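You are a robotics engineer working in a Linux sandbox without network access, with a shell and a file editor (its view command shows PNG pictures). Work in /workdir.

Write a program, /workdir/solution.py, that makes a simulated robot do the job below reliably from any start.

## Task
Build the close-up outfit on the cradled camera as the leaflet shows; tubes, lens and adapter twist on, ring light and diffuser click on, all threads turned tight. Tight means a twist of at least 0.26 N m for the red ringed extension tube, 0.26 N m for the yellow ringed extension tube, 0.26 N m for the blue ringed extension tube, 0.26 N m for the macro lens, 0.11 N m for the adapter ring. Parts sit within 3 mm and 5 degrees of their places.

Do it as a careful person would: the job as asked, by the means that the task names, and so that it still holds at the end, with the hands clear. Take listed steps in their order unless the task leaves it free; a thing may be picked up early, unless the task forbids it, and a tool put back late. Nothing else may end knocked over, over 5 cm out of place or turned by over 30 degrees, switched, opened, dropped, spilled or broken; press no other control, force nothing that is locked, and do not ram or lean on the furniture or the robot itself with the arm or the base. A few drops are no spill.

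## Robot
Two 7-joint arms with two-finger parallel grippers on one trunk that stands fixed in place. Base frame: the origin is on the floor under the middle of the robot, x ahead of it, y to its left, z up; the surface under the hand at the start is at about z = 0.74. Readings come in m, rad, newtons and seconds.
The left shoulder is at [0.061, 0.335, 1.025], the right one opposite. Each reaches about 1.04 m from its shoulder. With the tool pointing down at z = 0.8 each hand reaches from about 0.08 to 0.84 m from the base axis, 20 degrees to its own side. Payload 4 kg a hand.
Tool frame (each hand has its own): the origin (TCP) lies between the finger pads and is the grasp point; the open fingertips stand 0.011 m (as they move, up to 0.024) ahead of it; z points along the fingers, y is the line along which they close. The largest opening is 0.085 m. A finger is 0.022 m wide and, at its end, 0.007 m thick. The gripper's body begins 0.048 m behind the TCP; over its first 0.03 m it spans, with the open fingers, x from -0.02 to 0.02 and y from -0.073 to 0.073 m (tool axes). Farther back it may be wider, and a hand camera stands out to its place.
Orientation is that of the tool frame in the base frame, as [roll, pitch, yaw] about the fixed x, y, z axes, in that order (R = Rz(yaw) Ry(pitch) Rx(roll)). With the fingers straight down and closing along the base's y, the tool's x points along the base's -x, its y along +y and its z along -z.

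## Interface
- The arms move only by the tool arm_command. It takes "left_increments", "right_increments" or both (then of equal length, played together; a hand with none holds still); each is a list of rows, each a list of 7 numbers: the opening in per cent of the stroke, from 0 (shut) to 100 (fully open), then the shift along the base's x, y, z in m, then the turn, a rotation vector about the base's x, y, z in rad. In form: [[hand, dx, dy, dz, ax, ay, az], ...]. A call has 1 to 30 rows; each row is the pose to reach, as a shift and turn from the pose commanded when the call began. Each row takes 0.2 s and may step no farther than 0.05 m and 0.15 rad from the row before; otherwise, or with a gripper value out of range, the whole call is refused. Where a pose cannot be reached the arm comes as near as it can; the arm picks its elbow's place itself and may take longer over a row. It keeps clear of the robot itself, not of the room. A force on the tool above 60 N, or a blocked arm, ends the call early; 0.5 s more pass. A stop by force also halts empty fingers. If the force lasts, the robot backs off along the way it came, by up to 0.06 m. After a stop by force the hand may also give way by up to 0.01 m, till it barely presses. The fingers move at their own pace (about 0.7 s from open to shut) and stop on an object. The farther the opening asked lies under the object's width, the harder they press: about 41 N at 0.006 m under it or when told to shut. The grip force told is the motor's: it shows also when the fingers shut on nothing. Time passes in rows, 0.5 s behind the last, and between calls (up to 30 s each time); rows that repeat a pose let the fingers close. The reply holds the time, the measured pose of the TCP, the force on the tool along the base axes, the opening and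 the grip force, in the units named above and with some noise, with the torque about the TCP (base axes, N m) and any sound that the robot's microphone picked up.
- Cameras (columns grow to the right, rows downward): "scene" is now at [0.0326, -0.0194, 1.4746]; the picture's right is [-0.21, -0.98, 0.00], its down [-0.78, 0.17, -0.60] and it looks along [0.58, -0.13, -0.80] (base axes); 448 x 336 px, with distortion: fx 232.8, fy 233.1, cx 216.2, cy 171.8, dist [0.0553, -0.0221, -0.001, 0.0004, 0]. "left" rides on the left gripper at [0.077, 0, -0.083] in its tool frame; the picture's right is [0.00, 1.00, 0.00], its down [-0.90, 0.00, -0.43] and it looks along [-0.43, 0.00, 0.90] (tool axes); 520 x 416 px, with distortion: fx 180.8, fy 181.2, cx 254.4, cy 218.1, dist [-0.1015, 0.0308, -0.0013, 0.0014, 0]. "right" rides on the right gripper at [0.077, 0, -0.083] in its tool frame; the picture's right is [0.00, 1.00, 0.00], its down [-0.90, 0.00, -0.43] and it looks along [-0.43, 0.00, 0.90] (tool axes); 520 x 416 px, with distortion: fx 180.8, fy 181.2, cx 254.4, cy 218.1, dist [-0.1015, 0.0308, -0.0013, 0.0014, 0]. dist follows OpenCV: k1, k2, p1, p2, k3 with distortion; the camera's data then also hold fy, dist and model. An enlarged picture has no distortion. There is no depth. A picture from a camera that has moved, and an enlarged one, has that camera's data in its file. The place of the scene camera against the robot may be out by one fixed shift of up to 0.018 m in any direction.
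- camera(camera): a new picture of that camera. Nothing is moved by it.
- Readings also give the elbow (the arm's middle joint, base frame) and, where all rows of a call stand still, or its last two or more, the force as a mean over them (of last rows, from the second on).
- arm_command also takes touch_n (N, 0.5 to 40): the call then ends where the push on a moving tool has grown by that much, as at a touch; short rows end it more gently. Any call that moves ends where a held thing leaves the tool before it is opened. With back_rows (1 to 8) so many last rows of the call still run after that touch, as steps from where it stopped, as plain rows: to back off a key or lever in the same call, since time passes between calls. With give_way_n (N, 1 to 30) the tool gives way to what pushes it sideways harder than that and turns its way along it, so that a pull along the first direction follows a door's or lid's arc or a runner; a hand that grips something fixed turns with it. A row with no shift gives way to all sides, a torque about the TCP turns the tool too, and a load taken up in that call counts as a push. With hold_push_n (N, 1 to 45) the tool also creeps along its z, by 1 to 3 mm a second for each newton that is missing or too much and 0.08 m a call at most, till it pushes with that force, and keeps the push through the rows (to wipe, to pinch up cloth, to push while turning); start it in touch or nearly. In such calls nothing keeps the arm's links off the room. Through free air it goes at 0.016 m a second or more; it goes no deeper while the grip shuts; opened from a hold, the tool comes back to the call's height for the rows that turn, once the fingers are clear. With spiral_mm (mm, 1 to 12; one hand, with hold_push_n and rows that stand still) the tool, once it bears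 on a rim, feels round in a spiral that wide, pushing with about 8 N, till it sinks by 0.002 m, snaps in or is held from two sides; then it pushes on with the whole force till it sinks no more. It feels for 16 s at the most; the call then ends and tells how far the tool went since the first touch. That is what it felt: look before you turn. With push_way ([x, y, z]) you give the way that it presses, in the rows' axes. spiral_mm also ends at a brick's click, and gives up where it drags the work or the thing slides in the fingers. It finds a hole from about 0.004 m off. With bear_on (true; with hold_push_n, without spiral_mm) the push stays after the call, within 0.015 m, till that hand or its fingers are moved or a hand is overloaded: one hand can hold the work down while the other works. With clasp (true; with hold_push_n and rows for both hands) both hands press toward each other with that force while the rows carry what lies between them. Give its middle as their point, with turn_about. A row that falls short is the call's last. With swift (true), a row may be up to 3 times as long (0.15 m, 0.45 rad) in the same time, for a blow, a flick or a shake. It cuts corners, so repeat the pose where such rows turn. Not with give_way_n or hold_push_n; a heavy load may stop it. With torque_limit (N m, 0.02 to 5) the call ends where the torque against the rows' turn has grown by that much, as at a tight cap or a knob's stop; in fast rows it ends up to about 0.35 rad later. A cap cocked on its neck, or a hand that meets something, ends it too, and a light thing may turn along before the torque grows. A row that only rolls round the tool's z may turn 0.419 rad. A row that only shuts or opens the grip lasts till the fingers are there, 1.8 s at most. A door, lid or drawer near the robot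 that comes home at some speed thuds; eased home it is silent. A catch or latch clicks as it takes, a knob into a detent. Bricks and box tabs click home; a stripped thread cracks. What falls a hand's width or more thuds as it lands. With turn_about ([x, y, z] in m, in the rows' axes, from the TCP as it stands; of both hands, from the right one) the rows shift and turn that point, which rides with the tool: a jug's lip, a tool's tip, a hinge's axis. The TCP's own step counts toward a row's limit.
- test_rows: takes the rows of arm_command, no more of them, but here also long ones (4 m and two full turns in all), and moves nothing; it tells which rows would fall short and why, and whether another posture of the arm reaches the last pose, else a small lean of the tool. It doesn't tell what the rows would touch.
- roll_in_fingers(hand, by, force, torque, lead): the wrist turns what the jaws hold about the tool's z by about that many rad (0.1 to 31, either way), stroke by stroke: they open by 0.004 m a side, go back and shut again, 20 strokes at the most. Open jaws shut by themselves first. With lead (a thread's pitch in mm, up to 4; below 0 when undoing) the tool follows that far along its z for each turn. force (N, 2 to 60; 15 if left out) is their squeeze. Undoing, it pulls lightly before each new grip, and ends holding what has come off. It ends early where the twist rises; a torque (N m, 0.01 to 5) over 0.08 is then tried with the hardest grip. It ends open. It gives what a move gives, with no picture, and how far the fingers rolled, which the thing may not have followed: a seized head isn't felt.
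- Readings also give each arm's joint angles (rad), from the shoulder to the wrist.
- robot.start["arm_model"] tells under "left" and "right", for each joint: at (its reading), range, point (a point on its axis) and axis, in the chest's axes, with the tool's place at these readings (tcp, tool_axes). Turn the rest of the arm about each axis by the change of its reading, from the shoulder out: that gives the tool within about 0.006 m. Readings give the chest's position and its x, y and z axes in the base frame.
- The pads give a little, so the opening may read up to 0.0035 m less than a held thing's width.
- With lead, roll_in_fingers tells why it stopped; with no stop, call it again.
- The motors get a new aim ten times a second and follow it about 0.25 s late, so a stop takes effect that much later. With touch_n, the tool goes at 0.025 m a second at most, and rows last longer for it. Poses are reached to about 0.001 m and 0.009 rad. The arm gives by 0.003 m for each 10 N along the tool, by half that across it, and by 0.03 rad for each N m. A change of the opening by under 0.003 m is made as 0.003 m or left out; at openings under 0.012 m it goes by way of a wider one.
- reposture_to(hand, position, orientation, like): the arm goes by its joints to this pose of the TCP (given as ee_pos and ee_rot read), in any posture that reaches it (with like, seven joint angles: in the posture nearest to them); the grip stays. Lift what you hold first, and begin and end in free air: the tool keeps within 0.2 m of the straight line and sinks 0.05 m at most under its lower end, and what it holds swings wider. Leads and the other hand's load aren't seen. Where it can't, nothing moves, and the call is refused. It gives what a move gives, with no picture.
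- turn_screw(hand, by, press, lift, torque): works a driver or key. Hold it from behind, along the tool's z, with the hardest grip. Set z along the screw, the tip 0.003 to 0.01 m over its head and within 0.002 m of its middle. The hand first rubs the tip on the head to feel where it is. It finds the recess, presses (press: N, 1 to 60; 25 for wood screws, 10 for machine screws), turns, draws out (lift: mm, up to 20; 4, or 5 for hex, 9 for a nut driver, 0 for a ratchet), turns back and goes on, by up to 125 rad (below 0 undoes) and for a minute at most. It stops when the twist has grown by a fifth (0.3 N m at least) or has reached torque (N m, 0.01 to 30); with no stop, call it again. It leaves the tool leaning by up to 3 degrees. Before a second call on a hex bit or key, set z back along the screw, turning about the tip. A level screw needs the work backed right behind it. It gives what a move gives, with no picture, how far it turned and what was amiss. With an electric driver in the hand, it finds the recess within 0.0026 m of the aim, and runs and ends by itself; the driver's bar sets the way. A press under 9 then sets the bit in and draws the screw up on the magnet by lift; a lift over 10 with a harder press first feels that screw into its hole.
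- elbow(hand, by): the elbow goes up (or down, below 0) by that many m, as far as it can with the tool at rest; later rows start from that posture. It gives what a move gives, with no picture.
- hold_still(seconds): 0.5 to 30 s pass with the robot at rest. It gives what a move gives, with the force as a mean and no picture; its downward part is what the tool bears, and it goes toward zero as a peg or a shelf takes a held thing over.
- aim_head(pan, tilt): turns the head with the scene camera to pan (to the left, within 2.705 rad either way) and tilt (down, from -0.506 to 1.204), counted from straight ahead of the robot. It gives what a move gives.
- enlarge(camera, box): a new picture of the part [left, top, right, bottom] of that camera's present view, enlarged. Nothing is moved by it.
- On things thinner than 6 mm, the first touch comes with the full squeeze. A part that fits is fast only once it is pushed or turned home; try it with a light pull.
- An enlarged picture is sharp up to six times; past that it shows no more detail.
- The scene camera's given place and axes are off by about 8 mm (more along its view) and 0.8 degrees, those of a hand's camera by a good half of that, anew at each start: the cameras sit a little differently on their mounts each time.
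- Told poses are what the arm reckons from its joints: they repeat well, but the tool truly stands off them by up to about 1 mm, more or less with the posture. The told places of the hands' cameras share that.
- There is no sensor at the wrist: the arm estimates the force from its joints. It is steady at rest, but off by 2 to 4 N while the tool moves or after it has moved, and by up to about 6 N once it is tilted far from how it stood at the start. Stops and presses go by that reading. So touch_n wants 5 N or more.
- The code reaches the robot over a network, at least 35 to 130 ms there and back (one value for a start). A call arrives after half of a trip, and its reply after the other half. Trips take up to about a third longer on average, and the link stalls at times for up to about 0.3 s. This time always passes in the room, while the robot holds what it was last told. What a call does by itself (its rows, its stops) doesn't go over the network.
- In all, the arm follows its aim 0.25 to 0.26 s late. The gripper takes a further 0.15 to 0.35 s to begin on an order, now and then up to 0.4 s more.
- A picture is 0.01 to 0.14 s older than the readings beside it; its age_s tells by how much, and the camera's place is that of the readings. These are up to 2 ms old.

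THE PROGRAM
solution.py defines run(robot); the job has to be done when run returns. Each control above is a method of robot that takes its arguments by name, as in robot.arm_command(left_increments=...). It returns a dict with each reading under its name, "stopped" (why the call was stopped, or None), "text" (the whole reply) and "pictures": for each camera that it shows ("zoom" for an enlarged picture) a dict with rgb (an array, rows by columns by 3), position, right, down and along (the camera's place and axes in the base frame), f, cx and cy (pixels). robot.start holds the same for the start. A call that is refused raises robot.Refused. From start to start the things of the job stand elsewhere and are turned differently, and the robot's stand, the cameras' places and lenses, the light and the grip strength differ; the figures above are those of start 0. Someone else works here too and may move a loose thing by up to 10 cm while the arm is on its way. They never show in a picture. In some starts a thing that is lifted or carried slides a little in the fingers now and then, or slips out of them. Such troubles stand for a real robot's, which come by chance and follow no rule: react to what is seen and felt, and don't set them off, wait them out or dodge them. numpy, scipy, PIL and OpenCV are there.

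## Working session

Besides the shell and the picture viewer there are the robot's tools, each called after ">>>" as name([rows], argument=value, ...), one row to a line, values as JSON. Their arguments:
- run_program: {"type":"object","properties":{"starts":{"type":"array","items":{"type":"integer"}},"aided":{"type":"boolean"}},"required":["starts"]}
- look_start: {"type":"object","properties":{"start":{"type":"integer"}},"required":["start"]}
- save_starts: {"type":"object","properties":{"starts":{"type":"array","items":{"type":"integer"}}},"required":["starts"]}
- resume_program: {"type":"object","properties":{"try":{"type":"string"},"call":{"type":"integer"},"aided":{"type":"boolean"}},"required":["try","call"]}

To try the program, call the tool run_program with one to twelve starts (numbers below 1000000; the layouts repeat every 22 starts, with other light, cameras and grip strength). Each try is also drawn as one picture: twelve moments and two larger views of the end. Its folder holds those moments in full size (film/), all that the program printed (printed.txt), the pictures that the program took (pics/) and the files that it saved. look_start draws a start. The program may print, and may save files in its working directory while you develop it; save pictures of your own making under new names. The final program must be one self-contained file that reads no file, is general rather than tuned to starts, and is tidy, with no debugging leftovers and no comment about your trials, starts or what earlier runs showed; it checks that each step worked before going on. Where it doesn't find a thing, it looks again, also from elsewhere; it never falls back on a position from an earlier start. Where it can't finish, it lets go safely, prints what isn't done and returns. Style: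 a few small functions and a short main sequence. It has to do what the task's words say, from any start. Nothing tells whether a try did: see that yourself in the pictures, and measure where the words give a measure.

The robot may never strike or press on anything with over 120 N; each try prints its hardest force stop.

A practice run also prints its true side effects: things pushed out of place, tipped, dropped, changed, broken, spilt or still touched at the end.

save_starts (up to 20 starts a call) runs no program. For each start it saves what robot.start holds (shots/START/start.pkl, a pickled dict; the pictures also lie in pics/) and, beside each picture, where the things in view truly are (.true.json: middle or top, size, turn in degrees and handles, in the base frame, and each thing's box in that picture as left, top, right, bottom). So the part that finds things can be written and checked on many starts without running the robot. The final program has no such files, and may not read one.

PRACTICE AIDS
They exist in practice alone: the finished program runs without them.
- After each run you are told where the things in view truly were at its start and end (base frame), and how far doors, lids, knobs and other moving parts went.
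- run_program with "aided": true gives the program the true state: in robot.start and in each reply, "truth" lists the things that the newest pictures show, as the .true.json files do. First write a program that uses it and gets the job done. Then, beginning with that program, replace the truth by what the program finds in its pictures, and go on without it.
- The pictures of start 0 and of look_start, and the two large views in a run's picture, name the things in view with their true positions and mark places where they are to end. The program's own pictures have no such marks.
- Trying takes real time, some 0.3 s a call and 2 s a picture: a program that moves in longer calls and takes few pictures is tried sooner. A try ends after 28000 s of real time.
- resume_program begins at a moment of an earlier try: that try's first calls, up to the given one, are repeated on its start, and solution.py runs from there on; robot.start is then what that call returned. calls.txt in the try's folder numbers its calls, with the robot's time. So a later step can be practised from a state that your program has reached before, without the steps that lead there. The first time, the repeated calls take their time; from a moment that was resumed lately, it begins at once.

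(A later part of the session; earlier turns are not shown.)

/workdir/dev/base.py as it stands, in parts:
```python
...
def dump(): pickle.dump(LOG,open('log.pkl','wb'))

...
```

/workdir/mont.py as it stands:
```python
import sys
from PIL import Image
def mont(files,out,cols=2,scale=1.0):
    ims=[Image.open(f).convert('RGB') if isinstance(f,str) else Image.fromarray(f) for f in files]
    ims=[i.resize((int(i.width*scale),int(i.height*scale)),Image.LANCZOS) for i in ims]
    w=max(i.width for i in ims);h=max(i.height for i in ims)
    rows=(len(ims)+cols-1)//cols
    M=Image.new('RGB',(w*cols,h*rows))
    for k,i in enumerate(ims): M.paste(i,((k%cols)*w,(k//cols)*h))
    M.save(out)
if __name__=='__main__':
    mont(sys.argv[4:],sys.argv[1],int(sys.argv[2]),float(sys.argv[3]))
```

```bash
cd /workdir; D=$(ls -d runs/* | tail -1); cat $D/printed.txt | sed -e "s/'size'[^]]*\], //; s/err_mm[^]]*\]//" | cut -c1-230; tail -3 $D/calls.txt; python3 mont.py pics/a.png 4 0.75 $D/pics/*zoom.png
```

```text
[move] t=159.3 p=[ 0.5397 -0.1191  0.992 ] rot=[-0.0071 -0.0099  2.5706] F=[1.8, 0.0, -0.2] M=[-0.11, 0.22, -0.09] w=0.0751 ff=0.1 j7=-0.901 []
[move] t=161.6 p=[ 0.5397 -0.1192  0.9919] rot=[-0.0018 -0.0028 -2.4976] F=[0.2, 0.2, -0.8] M=[-0.16, 0.08, -0.27] w=0.0751 ff=0.0 j7=0.19 []
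[move] t=163.6 p=[ 0.594  -0.3149  0.9715] rot=[ 0.0052 -0.0005 -1.5676] F=[0.7, 0.1, 0.7] M=[-0.08, 0.05, -0.16] w=0.0404 ff=0.1 j7=1.424 []
[move] t=164.7 p=[ 0.5941 -0.3143  0.8335] rot=[ 0.0028 -0.0028 -1.5726] F=[2.3, 1.4, 0.3] M=[-0.42, 0.26, -0.01] w=0.0404 ff=0.0 j7=1.372 []
[fix] t=165.5 p=[ 0.5941 -0.3158  0.8324] rot=[-0.0005  0.0083 -1.5616] F=[0.8, 0.2, 0.6] M=[-0.41, 0.1, -0.11] w=0.0404 ff=0.1 j7=1.388 []
[fix] t=166.2 p=[ 0.5945 -0.3147  0.8323] rot=[-0.0067 -0.0042 -1.5706] F=[1.0, 0.9, -0.1] M=[-0.33, 0.14, -0.1] w=0.0404 ff=0.0 j7=1.367 []
   truth {'name': 'ring light', 'centre': [0.628, -0.315, 0.756], 'yaw': 166.0, 'tilt': 0, 'foot_top_z': [0.748, 0.765]}
[move] t=167.6 p=[ 0.5946 -0.3153  0.7819] rot=[-0.0067 -0.0042 -1.5706] F=[1.0, 1.7, 1.6] M=[-0.49, 0.0, -0.25] w=0.0404 ff=0.0 j7=1.349 []
[fix] t=168.3 p=[ 0.5939 -0.3149  0.7836] rot=[ 0.002  -0.002  -1.5706] F=[1.7, 0.8, 0.4] M=[-0.19, 0.23, -0.06] w=0.0404 ff=0.1 j7=1.354 []
[fix] t=169.1 p=[ 0.5942 -0.3147  0.7825] rot=[ 0.0013 -0.0013 -1.5706] F=[1.5, 0.5, 0.6] M=[-0.1, 0.23, 0.02] w=0.0404 ff=0.0 j7=1.354 []
[move] t=170.4 p=[ 0.5941 -0.3147  0.7828] rot=[ 0.002  -0.002  -1.5706] F=[2.2, 1.3, 0.6] M=[-0.21, 0.41, -0.06] w=0.0187 ff=43.2 j7=1.354 []
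[move] t=172.0 p=[ 0.5738 -0.3149  0.9872] rot=[ 0.0028  0.0003 -1.5706] F=[1.5, -1.0, -1.0] M=[-0.07, 0.22, -0.08] w=0.0187 ff=42.7 j7=1.412 []
   truth {'name': 'ring light', 'centre': [0.607, -0.315, 0.96], 'yaw': 166.0, 'tilt': 0, 'foot_top_z': [0.952, 0.969]}
[move] t=173.6 p=[ 0.5059 -0.1187  0.9861] rot=[ 0.0005 -0.0036 -1.5706] F=[1.5, 0.1, -1.4] M=[-0.23, 0.03, -0.12] w=0.0187 ff=42.5 j7=0.979 []
[move] t=174.3 p=[ 0.5064 -0.1186  0.9693] rot=[ 0.0013 -0.0013 -1.5706] F=[0.9, 0.0, 0.1] M=[-0.2, 0.24, -0.1] w=0.0187 ff=42.9 j7=0.976 []
[fix] t=175.1 p=[ 0.5066 -0.1187  0.9696] rot=[ 0.0013 -0.0013 -1.5706] F=[1.1, -0.2, -0.1] M=[-0.17, 0.27, -0.11] w=0.0187 ff=42.5 j7=0.976 []
[fix] t=175.8 p=[ 0.506  -0.1196  0.971 ] rot=[ 0.0013 -0.0013 -1.5706] F=[0.9, 0.1, -0.1] M=[-0.14, 0.14, -0.07] w=0.0187 ff=43.0 j7=0.977 []
   truth {'name': 'ring light', 'centre': [0.539, -0.119, 0.944], 'yaw': 167.0, 'tilt': 0, 'foot_top_z': [0.936, 0.953]}
[move] t=177.4 p=[ 0.5072 -0.1191  0.9659] rot=[ 0.0036 -0.0036 -1.5726] F=[0.5, 0.9, 2.3] M=[-0.18, -0.2, 0.01] w=0.0187 ff=42.8 j7=0.972 ['stopped in row 5 (right hand): the force on the tool changed by as much as was asked; the
sunk -0.000924730531697282
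   truth {'name': 'ring light', 'centre': [0.54, -0.119, 0.94], 'yaw': 167.0, 'tilt': 0, 'foot_top_z': [0.931, 0.948]}
[move] t=178.8 p=[ 0.5059 -0.1196  0.966 ] rot=[ 0.0019  0.0044 -1.5726] F=[0.1, -0.9, -0.9] M=[-0.05, -0.08, -0.21] w=0.034 ff=0.1 j7=0.979 []
[move] t=179.5 p=[ 0.5061 -0.1197  0.9963] rot=[ 0.0044  0.0035 -1.5726] F=[1.5, 0.7, -0.9] M=[-0.33, 0.15, -0.39] w=0.034 ff=0.0 j7=0.988 []
   truth {'name': 'ring light', 'centre': [0.54, -0.119, 0.94], 'yaw': 167.0, 'tilt': 1, 'foot_top_z': [0.932, 0.949]}
[move] t=180.9 p=[ 0.5388 -0.1194  1.0086] rot=[ 0.0027  0.0052 -1.5726] F=[-0.1, 1.0, 0.8] M=[-0.12, -0.19, -0.26] w=0.0619 ff=0.0 j7=1.021 []
[move] t=181.7 p=[ 0.5392 -0.119   0.9723] rot=[ 0.0036  0.0027 -1.5726] F=[1.2, 0.0, 0.4] M=[-0.05, 0.15, -0.17] w=0.0619 ff=0.0 j7=1.009 []
[fix] t=182.4 p=[ 0.5394 -0.1192  0.9714] rot=[-0.0027 -0.0083 -1.5706] F=[0.9, 0.4, -0.7] M=[-0.2, -0.03, 0.16] w=0.0619 ff=0.0 j7=1.002 []
[fix] t=183.3 p=[ 0.5402 -0.119   0.9716] rot=[ 0.0083 -0.002  -1.5726] F=[1.1, 0.6, 0.8] M=[-0.17, 0.05, -0.03] w=0.0619 ff=0.0 j7=1.007 []
[move] t=185.0 p=[ 0.5403 -0.1189  0.9654] rot=[ 0.0075 -0.0013 -1.5726] F=[0.7, 0.1, 2.0] M=[-0.13, 0.06, 0.14] w=0.0619 ff=0.2 j7=1.004 ['stopped in row 5 (right hand): the force on the tool changed by as much as was asked; the 
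[6] t=186.2 p=[ 0.5404 -0.1188  0.965 ] rot=[ 0.0091 -0.0013 -1.5726] F=[0.4, -0.2, 5.3] M=[-0.1, 0.07, 0.14] w=0.0619 ff=1.0 j7=1.004 []
[10] t=187.3 p=[ 0.5409 -0.1188  0.9643] rot=[ 0.0122 -0.0044 -1.5726] F=[-0.7, -0.9, 8.8] M=[-0.09, 0.05, 0.13] w=0.0628 ff=2.8 j7=1.004 []
[14] t=188.4 p=[ 0.5408 -0.1188  0.9626] rot=[ 0.0162 -0.0052 -1.5726] F=[0.7, -1.3, 11.9] M=[-0.13, 0.2, 0.07] w=0.0628 ff=4.1 j7=1.002 []
[18] t=190.3 p=[ 0.5407 -0.1183  0.9571] rot=[ 0.0067 -0.0036 -1.5746] F=[-1.5, 0.6, 14.4] M=[-0.64, 0.08, 0.06] w=0.0684 ff=10.7 j7=0.998 ['heard: snap']
[24] t=191.8 p=[ 0.5405 -0.118   0.961 ] rot=[-0.0044  0.0013 -1.5726] F=[0.2, 1.1, 0.7] M=[-0.32, -0.01, -0.15] w=0.0536 ff=0.0 j7=1.002 ['stopped in row 3 (right hand): the held thing left the tool; the commanded pose is now the
[32] t=193.4 p=[ 0.5388 -0.1173  0.9585] rot=[ 0.0003  0.0028 -1.5706] F=[-1.9, -2.1, 25.8] M=[-0.15, 0.76, -0.13] w=0.0619 ff=0.5 j7=1.002 []
[40] t=194.5 p=[ 0.5396 -0.1174  0.9575] rot=[-0.0028  0.0075 -1.5696] F=[-3.8, -3.6, 38.8] M=[-0.27, 1.11, -0.05] w=0.0655 ff=15.7 j7=1.007 []
   truth {'name': 'ring light', 'centre': [0.54, -0.118, 0.933], 'yaw': 166.0, 'tilt': 0, 'foot_top_z': [0.924, 0.942]}
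   truth {'name': 'adapter ring', 'centre': [0.54, -0.118, 0.922], 'yaw': -21.0, 'tilt': 0, 'foot_top_z': [0.911, 0.932]}
[move] t=195.6 p=[ 0.54   -0.1178  0.9831] rot=[ 0.0013 -0.0012 -1.5686] F=[0.7, 1.3, 0.0] M=[-0.41, 0.13, 0.01] w=0.0528 ff=0.0 j7=1.009 ['stopped in row 2 (right hand): the held thing left the tool; the commanded pose is now the
[move] t=197.1 p=[ 0.6897 -0.18    0.9821] rot=[ 0.0011  0.002  -1.5686] F=[1.3, 1.4, 1.3] M=[-0.31, 0.27, -0.09] w=0.0396 ff=0.1 j7=1.253 []
[move] t=198.2 p=[ 0.6914 -0.1803  0.8344] rot=[ 0.0044 -0.0044 -1.5686] F=[2.9, 1.0, 1.1] M=[-0.17, 0.26, -0.02] w=0.0396 ff=0.3 j7=1.21 []
[fix] t=199.0 p=[ 0.6893 -0.1797  0.8319] rot=[-0.0005  0.0067 -1.5686] F=[2.6, 0.9, 1.1] M=[-0.3, 0.51, -0.15] w=0.0396 ff=0.1 j7=1.211 []
[fix] t=199.7 p=[ 0.6902 -0.1799  0.8314] rot=[ 0.0013 -0.0012 -1.5686] F=[2.0, 1.2, 0.8] M=[-0.24, 0.38, -0.06] w=0.0396 ff=0.1 j7=1.208 []
   truth {'name': 'diffuser ring', 'centre': [0.727, -0.18, 0.756], 'yaw': -90.0, 'tilt': 0, 'foot_top_z': [0.748, 0.765]}
[move] t=201.1 p=[ 0.6899 -0.1802  0.782 ] rot=[ 0.0013 -0.0012 -1.5686] F=[0.6, 0.4, 0.9] M=[-0.12, 0.04, 0.0] w=0.0396 ff=0.2 j7=1.199 []
[fix] t=202.1 p=[ 0.6903 -0.1791  0.7833] rot=[-0.0068 -0.0042 -1.5776] F=[1.9, 0.9, -1.2] M=[-0.32, 0.36, -0.02] w=0.0396 ff=0.1 j7=1.187 []
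[fix] t=202.8 p=[ 0.6906 -0.181   0.7817] rot=[ 0.0013 -0.0012 -1.5686] F=[0.9, 1.0, 1.2] M=[-0.43, -0.03, -0.09] w=0.0396 ff=0.0 j7=1.201 []
[move] t=204.1 p=[ 0.6906 -0.1809  0.7819] rot=[ 0.0013 -0.0012 -1.5686] F=[1.0, 0.4, 1.8] M=[-0.29, 0.18, -0.14] w=0.0221 ff=43.1 j7=1.201 []
[move] t=205.8 p=[ 0.6702 -0.1804  0.9964] rot=[ 0.0013 -0.0012 -1.5686] F=[1.0, 0.8, 1.0] M=[-0.05, 0.22, -0.05] w=0.0221 ff=42.7 j7=1.234 []
   truth {'name': 'diffuser ring', 'centre': [0.707, -0.18, 0.971], 'yaw': -90.0, 'tilt': 0, 'foot_top_z': [0.962, 0.979]}
[move] t=207.4 p=[ 0.5025 -0.1201  0.9966] rot=[ 0.0013 -0.0012 -1.5686] F=[2.1, 0.5, -0.5] M=[-0.23, 0.31, -0.04] w=0.0221 ff=42.7 j7=0.984 []
[move] t=208.2 p=[ 0.5033 -0.1192  0.9794] rot=[ 0.0013 -0.0012 -1.5686] F=[1.2, -0.8, 0.2] M=[-0.02, 0.16, -0.2] w=0.0221 ff=43.3 j7=0.977 []
[fix] t=208.9 p=[ 0.5034 -0.1193  0.9798] rot=[ 0.0013 -0.0013 -1.5706] F=[1.2, -0.8, 0.0] M=[-0.03, 0.16, -0.2] w=0.0221 ff=42.7 j7=0.977 []
   truth {'name': 'diffuser ring', 'centre': [0.539, -0.119, 0.954], 'yaw': -90.0, 'tilt': 0, 'foot_top_z': [0.945, 0.962]}
[move] t=210.9 p=[ 0.5039 -0.1189  0.9707] rot=[ 0.0013 -0.0013 -1.5706] F=[1.4, 0.1, 1.5] M=[-0.18, 0.3, -0.12] w=0.0221 ff=42.6 j7=0.974 ['stopped in row 6 (right hand): the force on the tool changed by as much as was asked; the
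sunk -0.006124730531697153
   truth {'name': 'diffuser ring', 'centre': [0.54, -0.118, 0.945], 'yaw': -90.0, 'tilt': 0, 'foot_top_z': [0.936, 0.953]}
[move] t=212.1 p=[ 0.504  -0.1189  0.9706] rot=[-0.0013  0.006  -1.5706] F=[1.3, 0.7, -0.1] M=[-0.3, 0.12, -0.04] w=0.0336 ff=0.0 j7=0.979 []
[move] t=212.8 p=[ 0.504  -0.1196  1.0005] rot=[-0.0013  0.006  -1.5706] F=[0.6, 0.3, -1.3] M=[-0.11, 0.0, -0.15] w=0.0336 ff=0.1 j7=0.99 []
   truth {'name': 'diffuser ring', 'centre': [0.54, -0.118, 0.945], 'yaw': -90.0, 'tilt': 0, 'foot_top_z': [0.936, 0.953]}
[move] t=214.2 p=[ 0.5392 -0.1195  1.0127] rot=[-0.0013  0.006  -1.5706] F=[0.7, 1.2, -0.4] M=[-0.26, 0.18, 0.02] w=0.0628 ff=0.0 j7=1.023 []
[move] t=215.0 p=[ 0.5398 -0.1194  0.9752] rot=[-0.0013  0.006  -1.5686] F=[0.2, -0.3, -1.0] M=[0.09, -0.08, -0.25] w=0.0628 ff=0.0 j7=1.014 []
[fix] t=215.8 p=[ 0.5396 -0.1197  0.9762] rot=[-0.0003 -0.0028 -1.5696] F=[-0.9, -0.7, -0.3] M=[-0.04, -0.17, -0.35] w=0.0628 ff=0.2 j7=1.009 []
[fix] t=216.5 p=[ 0.5401 -0.1185  0.9763] rot=[-0.0003 -0.0028 -1.5706] F=[0.0, 0.9, -1.1] M=[-0.15, -0.2, -0.35] w=0.0628 ff=0.0 j7=1.007 []
[move] t=218.0 p=[ 0.5401 -0.1186  0.9707] rot=[-0.0013 -0.0019 -1.5706] F=[0.9, -0.5, 2.7] M=[-0.18, 0.17, -0.11] w=0.0628 ff=0.5 j7=1.005 ['stopped in row 5 (right hand): the force on the tool changed by as much as was asked; th
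[6] t=219.1 p=[ 0.5402 -0.1185  0.9705] rot=[-0.0003 -0.0028 -1.5706] F=[0.5, -0.8, 6.2] M=[-0.19, 0.24, -0.11] w=0.0628 ff=0.4 j7=1.005 []
[10] t=220.3 p=[ 0.5405 -0.1184  0.9704] rot=[-0.0003 -0.0028 -1.5706] F=[0.0, -1.1, 9.5] M=[-0.24, 0.29, -0.13] w=0.0631 ff=2.0 j7=1.005 []
[14] t=221.9 p=[ 0.5406 -0.1181  0.9708] rot=[ 0.0013 -0.0044 -1.5706] F=[-1.8, -2.4, 14.2] M=[-0.23, 0.31, -0.16] w=0.0607 ff=6.7 j7=1.004 []
[18] t=223.0 p=[ 0.5408 -0.1182  0.9704] rot=[ 0.0083 -0.0052 -1.5706] F=[-3.0, -2.1, 17.6] M=[-0.21, 0.16, -0.12] w=0.0607 ff=7.2 j7=1.004 []
[24] t=224.2 p=[ 0.5404 -0.1183  0.9694] rot=[ 0.0052 -0.0052 -1.5706] F=[-5.1, -3.2, 22.6] M=[-0.29, 0.21, -0.02] w=0.0612 ff=8.7 j7=1.004 ['heard: snap']
[32] t=225.3 p=[ 0.5407 -0.1182  0.9691] rot=[ 0.0044 -0.0044 -1.5706] F=[-6.5, -4.3, 31.9] M=[-0.34, 0.42, -0.01] w=0.0619 ff=12.2 j7=1.005 []
[40] t=226.9 p=[ 0.5411 -0.1181  0.9689] rot=[ 0.006   0.0003 -1.5706] F=[-5.4, -4.9, 39.0] M=[-0.42, 0.78, -0.13] w=0.0636 ff=17.7 j7=1.007 []
   truth {'name': 'diffuser ring', 'centre': [0.541, -0.118, 0.943], 'yaw': -91.0, 'tilt': 1, 'foot_top_z': [0.934, 0.952]}
   truth {'name': 'adapter ring', 'centre': [0.541, -0.118, 0.922], 'yaw': -21.0, 'tilt': 0, 'foot_top_z': [0.912, 0.932]}
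[move] t=228.1 p=[ 0.5403 -0.1181  0.9948] rot=[ 0.0028 -0.0028 -1.5706] F=[1.5, -0.6, -0.4] M=[-0.1, 0.1, -0.25] w=0.0619 ff=0.2 j7=1.012 ['stopped in row 2 (right hand): the held thing left the tool; the commanded pose is now th
180 228.1 s enlarge
181 228.1 s camera
182 228.2 s enlarge
```

View /workdir/pics/a.png

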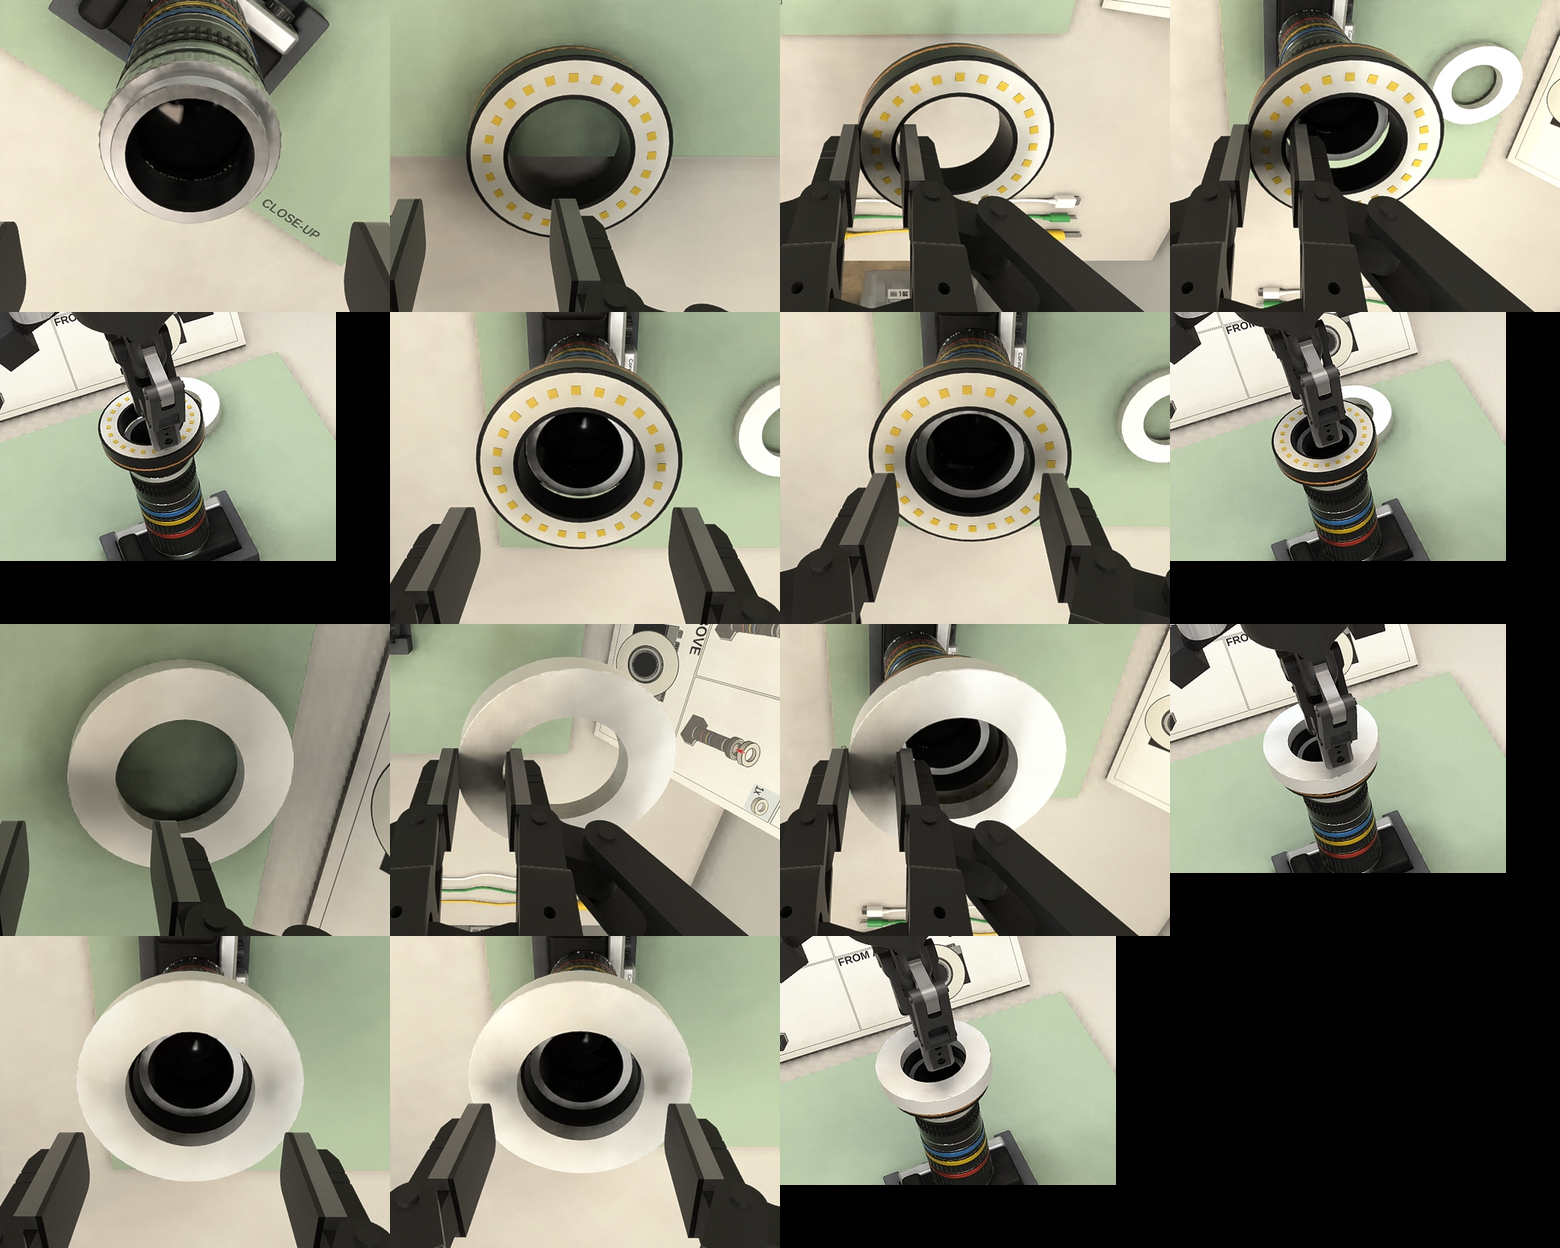

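```bash
cd /workdir; ls runs dev; python3 - <<'E'
import pickle,glob
for f in sorted(glob.glob('runs/*/log.pkl')):
    for l in pickle.load(open(f,'rb')):
        ts=[t for t in (l['truth'] or []) if 'leaflet' in t['name']]
        if ts: print(f,ts[0]); break
E
cat > dev/motion.py <<'E'
import cv2
import numpy as np
from scipy.optimize import least_squares
from scipy.spatial.transform import Rotation as Rot

UP = np.array([0.0, 0.0, 1.0])
DOWN = Rot.from_euler("xyz", [np.pi, 0, np.pi])
STROKE = 0.085
YAWS = np.arange(-4.4, -0.39, 0.2)


class Trouble(Exception):
    pass


def tilt_to(axis):
    """The shortest turn that takes the vertical onto axis."""
    hinge = np.cross(UP, axis)
    return Rot.from_rotvec(hinge / (np.linalg.norm(hinge) + 1e-9) * np.arccos(np.clip(axis[2], -1, 1)))


def heading(yaw, axis=UP, lean=0.0):
    return tilt_to(axis) * Rot.from_rotvec(UP * yaw) * DOWN * Rot.from_rotvec([0, lean, 0])


def split(rot, near=-2.4):
    tilt = tilt_to(-rot.apply(UP))
    yaw = (tilt.inv() * rot * DOWN.inv()).as_rotvec()[2]
    return np.append(tilt.as_rotvec()[:2], near + (yaw - near + np.pi) % (2 * np.pi) - np.pi)


def join(angles):
    return Rot.from_rotvec(angles * [1, 1, 0]) * Rot.from_rotvec(angles * UP) * DOWN


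def tip_ahead(opening):
    return np.sqrt(0.0571 ** 2 - (opening / 2 - 0.0049) ** 2) - 0.032


class Arm:
    def __init__(self, robot, side):
        self.robot, self.side, self.now = robot, side, robot.start
        self.opening = STROKE
        self.shoulder = np.array([0.06, 0.33 if side == "left" else -0.33, 1.025])

    pos = property(lambda self: np.array(self.now[self.side + "_ee_pos"]))
    rot = property(lambda self: Rot.from_euler("xyz", self.now[self.side + "_ee_rot"]))
    width = property(lambda self: self.now[self.side + "_width"])
    angles = property(lambda self: split(self.rot, self.now[self.side + "_joint angles"][6] - 2.4))

    def call(self, control, **arguments):
        self.now = getattr(self.robot, control)(**arguments)
        r, h = self.now, self.side
        extra = [l[:150] for l in r['text'].split('\n') if not l.startswith(('left_', 'right_', 'chest', 'head pan', 't:', 'left joints', 'right joints'))]
        print(f"[{control[:4]} {h[0]}] t={r['t']} p={self.pos} ang={self.angles.round(3)} F={r[h+'_force']} w={self.width} q={r[h+'_joint angles']} {extra}")
        return self.now

    def follow(self, way, **options):
        """way: rows of x y z tiltx tilty yaw"""
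        points = [np.r_[self.pos, self.angles]]
        for goal in way:
            gap = goal - points[-1]
            count = int(max(np.linalg.norm(gap[:3]) / 0.045, np.linalg.norm(gap[3:]) / 0.13)) + 1
            points += list(np.linspace(points[-1], goal, count + 1)[1:])
        for first in range(1, len(points), 30):
            base = points[first - 1]
            rows = [[self.opening / STROKE * 100, *(q[:3] - base[:3]), *(join(q[3:]) * join(base[3:]).inv()).as_rotvec()]
                    for q in points[first:first + 30]]
            self.call("arm_command", **{self.side + "_increments": np.array(rows).tolist()}, **options)

    def to(self, pos, rot, **options):
        self.follow([np.r_[pos, split(rot)]], **options)

    def reaches(self, pos, rot):
        return np.linalg.norm(pos - rot.apply(UP) * 0.31 - self.shoulder, axis=-1) < 0.722

    def zoom(self, point, radius):
        eye = self.pos + self.rot.apply([0.077, 0, -0.083])
        q = np.array([[0, 1, 0], [-0.903, 0, -0.429], [-0.429, 0, 0.903]]) @ self.rot.inv().apply(point - eye)
        middle = np.array([254.4, 218.1]) + 180.8 * q[:2] / q[2]
        half = np.array([1.25, 1]) * max(35, 180.8 * radius / q[2])
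        box = np.clip(np.r_[middle - half, middle + half], 0, [520, 416, 520, 416])
        return self.robot.enlarge(camera=self.side, box=box.tolist())
E
cat > dev/collect.py <<'E'
import pickle
np.set_printoptions(precision=4,suppress=True,linewidth=200)
def truth(r): return {t['name'].split()[0]:t for t in r['truth'] if 'plug' not in t['name'] and 'lead' not in t['name']}
def run(robot):
    LOG=[]; T=truth(robot.start)
    def keep(tag,r):
        T.update(truth(r))
        LOG.append(dict(tag=tag,pic=r['pictures']['zoom'],p=A.pos,R=A.rot.as_matrix(),truth=dict(T)))
    A=Arm(robot,'right'); L=Arm(robot,'left')
    L.to([0.25,0.58,1.05],heading(-1.2))
    A.call('reposture_to',hand='right',position=[0.45,-0.15,1.05],orientation=[np.pi,0,np.pi],like=[-0.15,0.35,-0.8,1.5,0.25,1.4,2.5])
    keep('wide',robot.enlarge(camera='right',box=[0,0,520,416]))
    b=np.array(T['close-up']['centre']) if T['close-up']['centre'][2]<0.8 else np.array(T['cradled']['centre'])+[0.068,0,0]
    b[2]=0.76
    pic=robot.start['pictures']['scene']
    q=np.array([pic['right'],pic['down'],pic['along']])@(b+[0.28,0,0.13]-pic['position'])
    u,v=pic['cx']+pic['f']*q[0]/q[2],pic['cy']+pic['f']*q[1]/q[2]
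    for k,dy in enumerate((0,0.17,-0.17)):
        A.to(b+[-0.2,dy,0.27],heading(-0.0+dy*1.5-0.0,lean=0.3))
        for yy in (0.17,-0.17):
            keep('survey%d'%k,A.zoom(b+[0,yy,0],0.2))
        if k==1: keep('scene',robot.enlarge(camera='scene',box=[float(u-52),float(max(0,v-39)),float(u+52),float(v+39)]))
    m=np.array(T['cradled']['centre'])+[-0.007,-0.004,0.0175]
    out=m-A.shoulder; out[2]=0; out/=np.linalg.norm(out); side=np.cross(UP,out)
    for yaw,tl,d in [(-0.5,0*out,0.05),(-1.2,side*0.45-0.1*out,0.08),(-2.1,-0.45*out,0.12),(-2.9,-side*0.45-0.1*out,0.08),(-3.6,0*out,0.05)]:
        ax=UP+tl; ax/=np.linalg.norm(ax)
        A.to(m+ax*d,heading(yaw,ax)); keep('mount',A.zoom(m,0.045))
    for n in ['red','yellow','blue','diffuser','adapter','ring','macro']:
        for yaw in (-2.6,-1.0):
            t=T[n]; c=np.array(t['centre']); top=c+[0,0,t['size'][2]/2]
            out=c-A.shoulder; out[2]=0; out/=np.linalg.norm(out)
            for lean in np.arange(0,1,0.05):
                ax=UP*np.cos(lean)-out*np.sin(lean); p=top+ax*0.08; R=heading(yaw,ax)
                if A.reaches(p,R): break
            if yaw==-1.0 and lean>0.3: continue
            p[2]=max(p[2],0.85)
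            A.to(p,R); keep(n,A.zoom(top,t['size'][0]/2+0.025))
    pickle.dump(LOG,open('log.pkl','wb'))
E
cat dev/motion.py dev/collect.py > solution.py
```

```text
dev:
base.py
c1.py
c2.py
cal1.npy
e1.py
e2.py
e3.py
e4.py
e5.py
e6.py
vis0.py

runs:
002_start1
004_start0
005_start1
006_start1
007_start1
008_start1
009_start21
010_start21
011_start21
012_start21
013_start21
runs/006_start1/log.pkl {'name': 'close-up leaflet', 'centre': [0.907, -0.07, 0.873], 'size': [0.42, 0.193, 0.265], 'yaw': -88.0, 'tilt': 0, 'foot_top_z': [0.74, 1.005]}
runs/007_start1/log.pkl {'name': 'close-up leaflet', 'centre': [0.907, -0.07, 0.873], 'size': [0.42, 0.193, 0.265], 'yaw': -88.0, 'tilt': 0, 'foot_top_z': [0.74, 1.005]}
runs/009_start21/log.pkl {'name': 'close-up leaflet', 'centre': [0.91, -0.087, 0.873], 'size': [0.42, 0.193, 0.265], 'yaw': -91.0, 'tilt': 0, 'foot_top_z': [0.74, 1.005]}
runs/010_start21/log.pkl {'name': 'close-up leaflet', 'centre': [0.91, -0.087, 0.873], 'size': [0.42, 0.193, 0.265], 'yaw': -91.0, 'tilt': 0, 'foot_top_z': [0.74, 1.005]}
runs/013_start21/log.pkl {'name': 'close-up leaflet', 'centre': [0.91, -0.087, 0.873], 'size': [0.42, 0.193, 0.265], 'yaw': -91.0, 'tilt': 0, 'foot_top_z': [0.74, 1.005]}
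```

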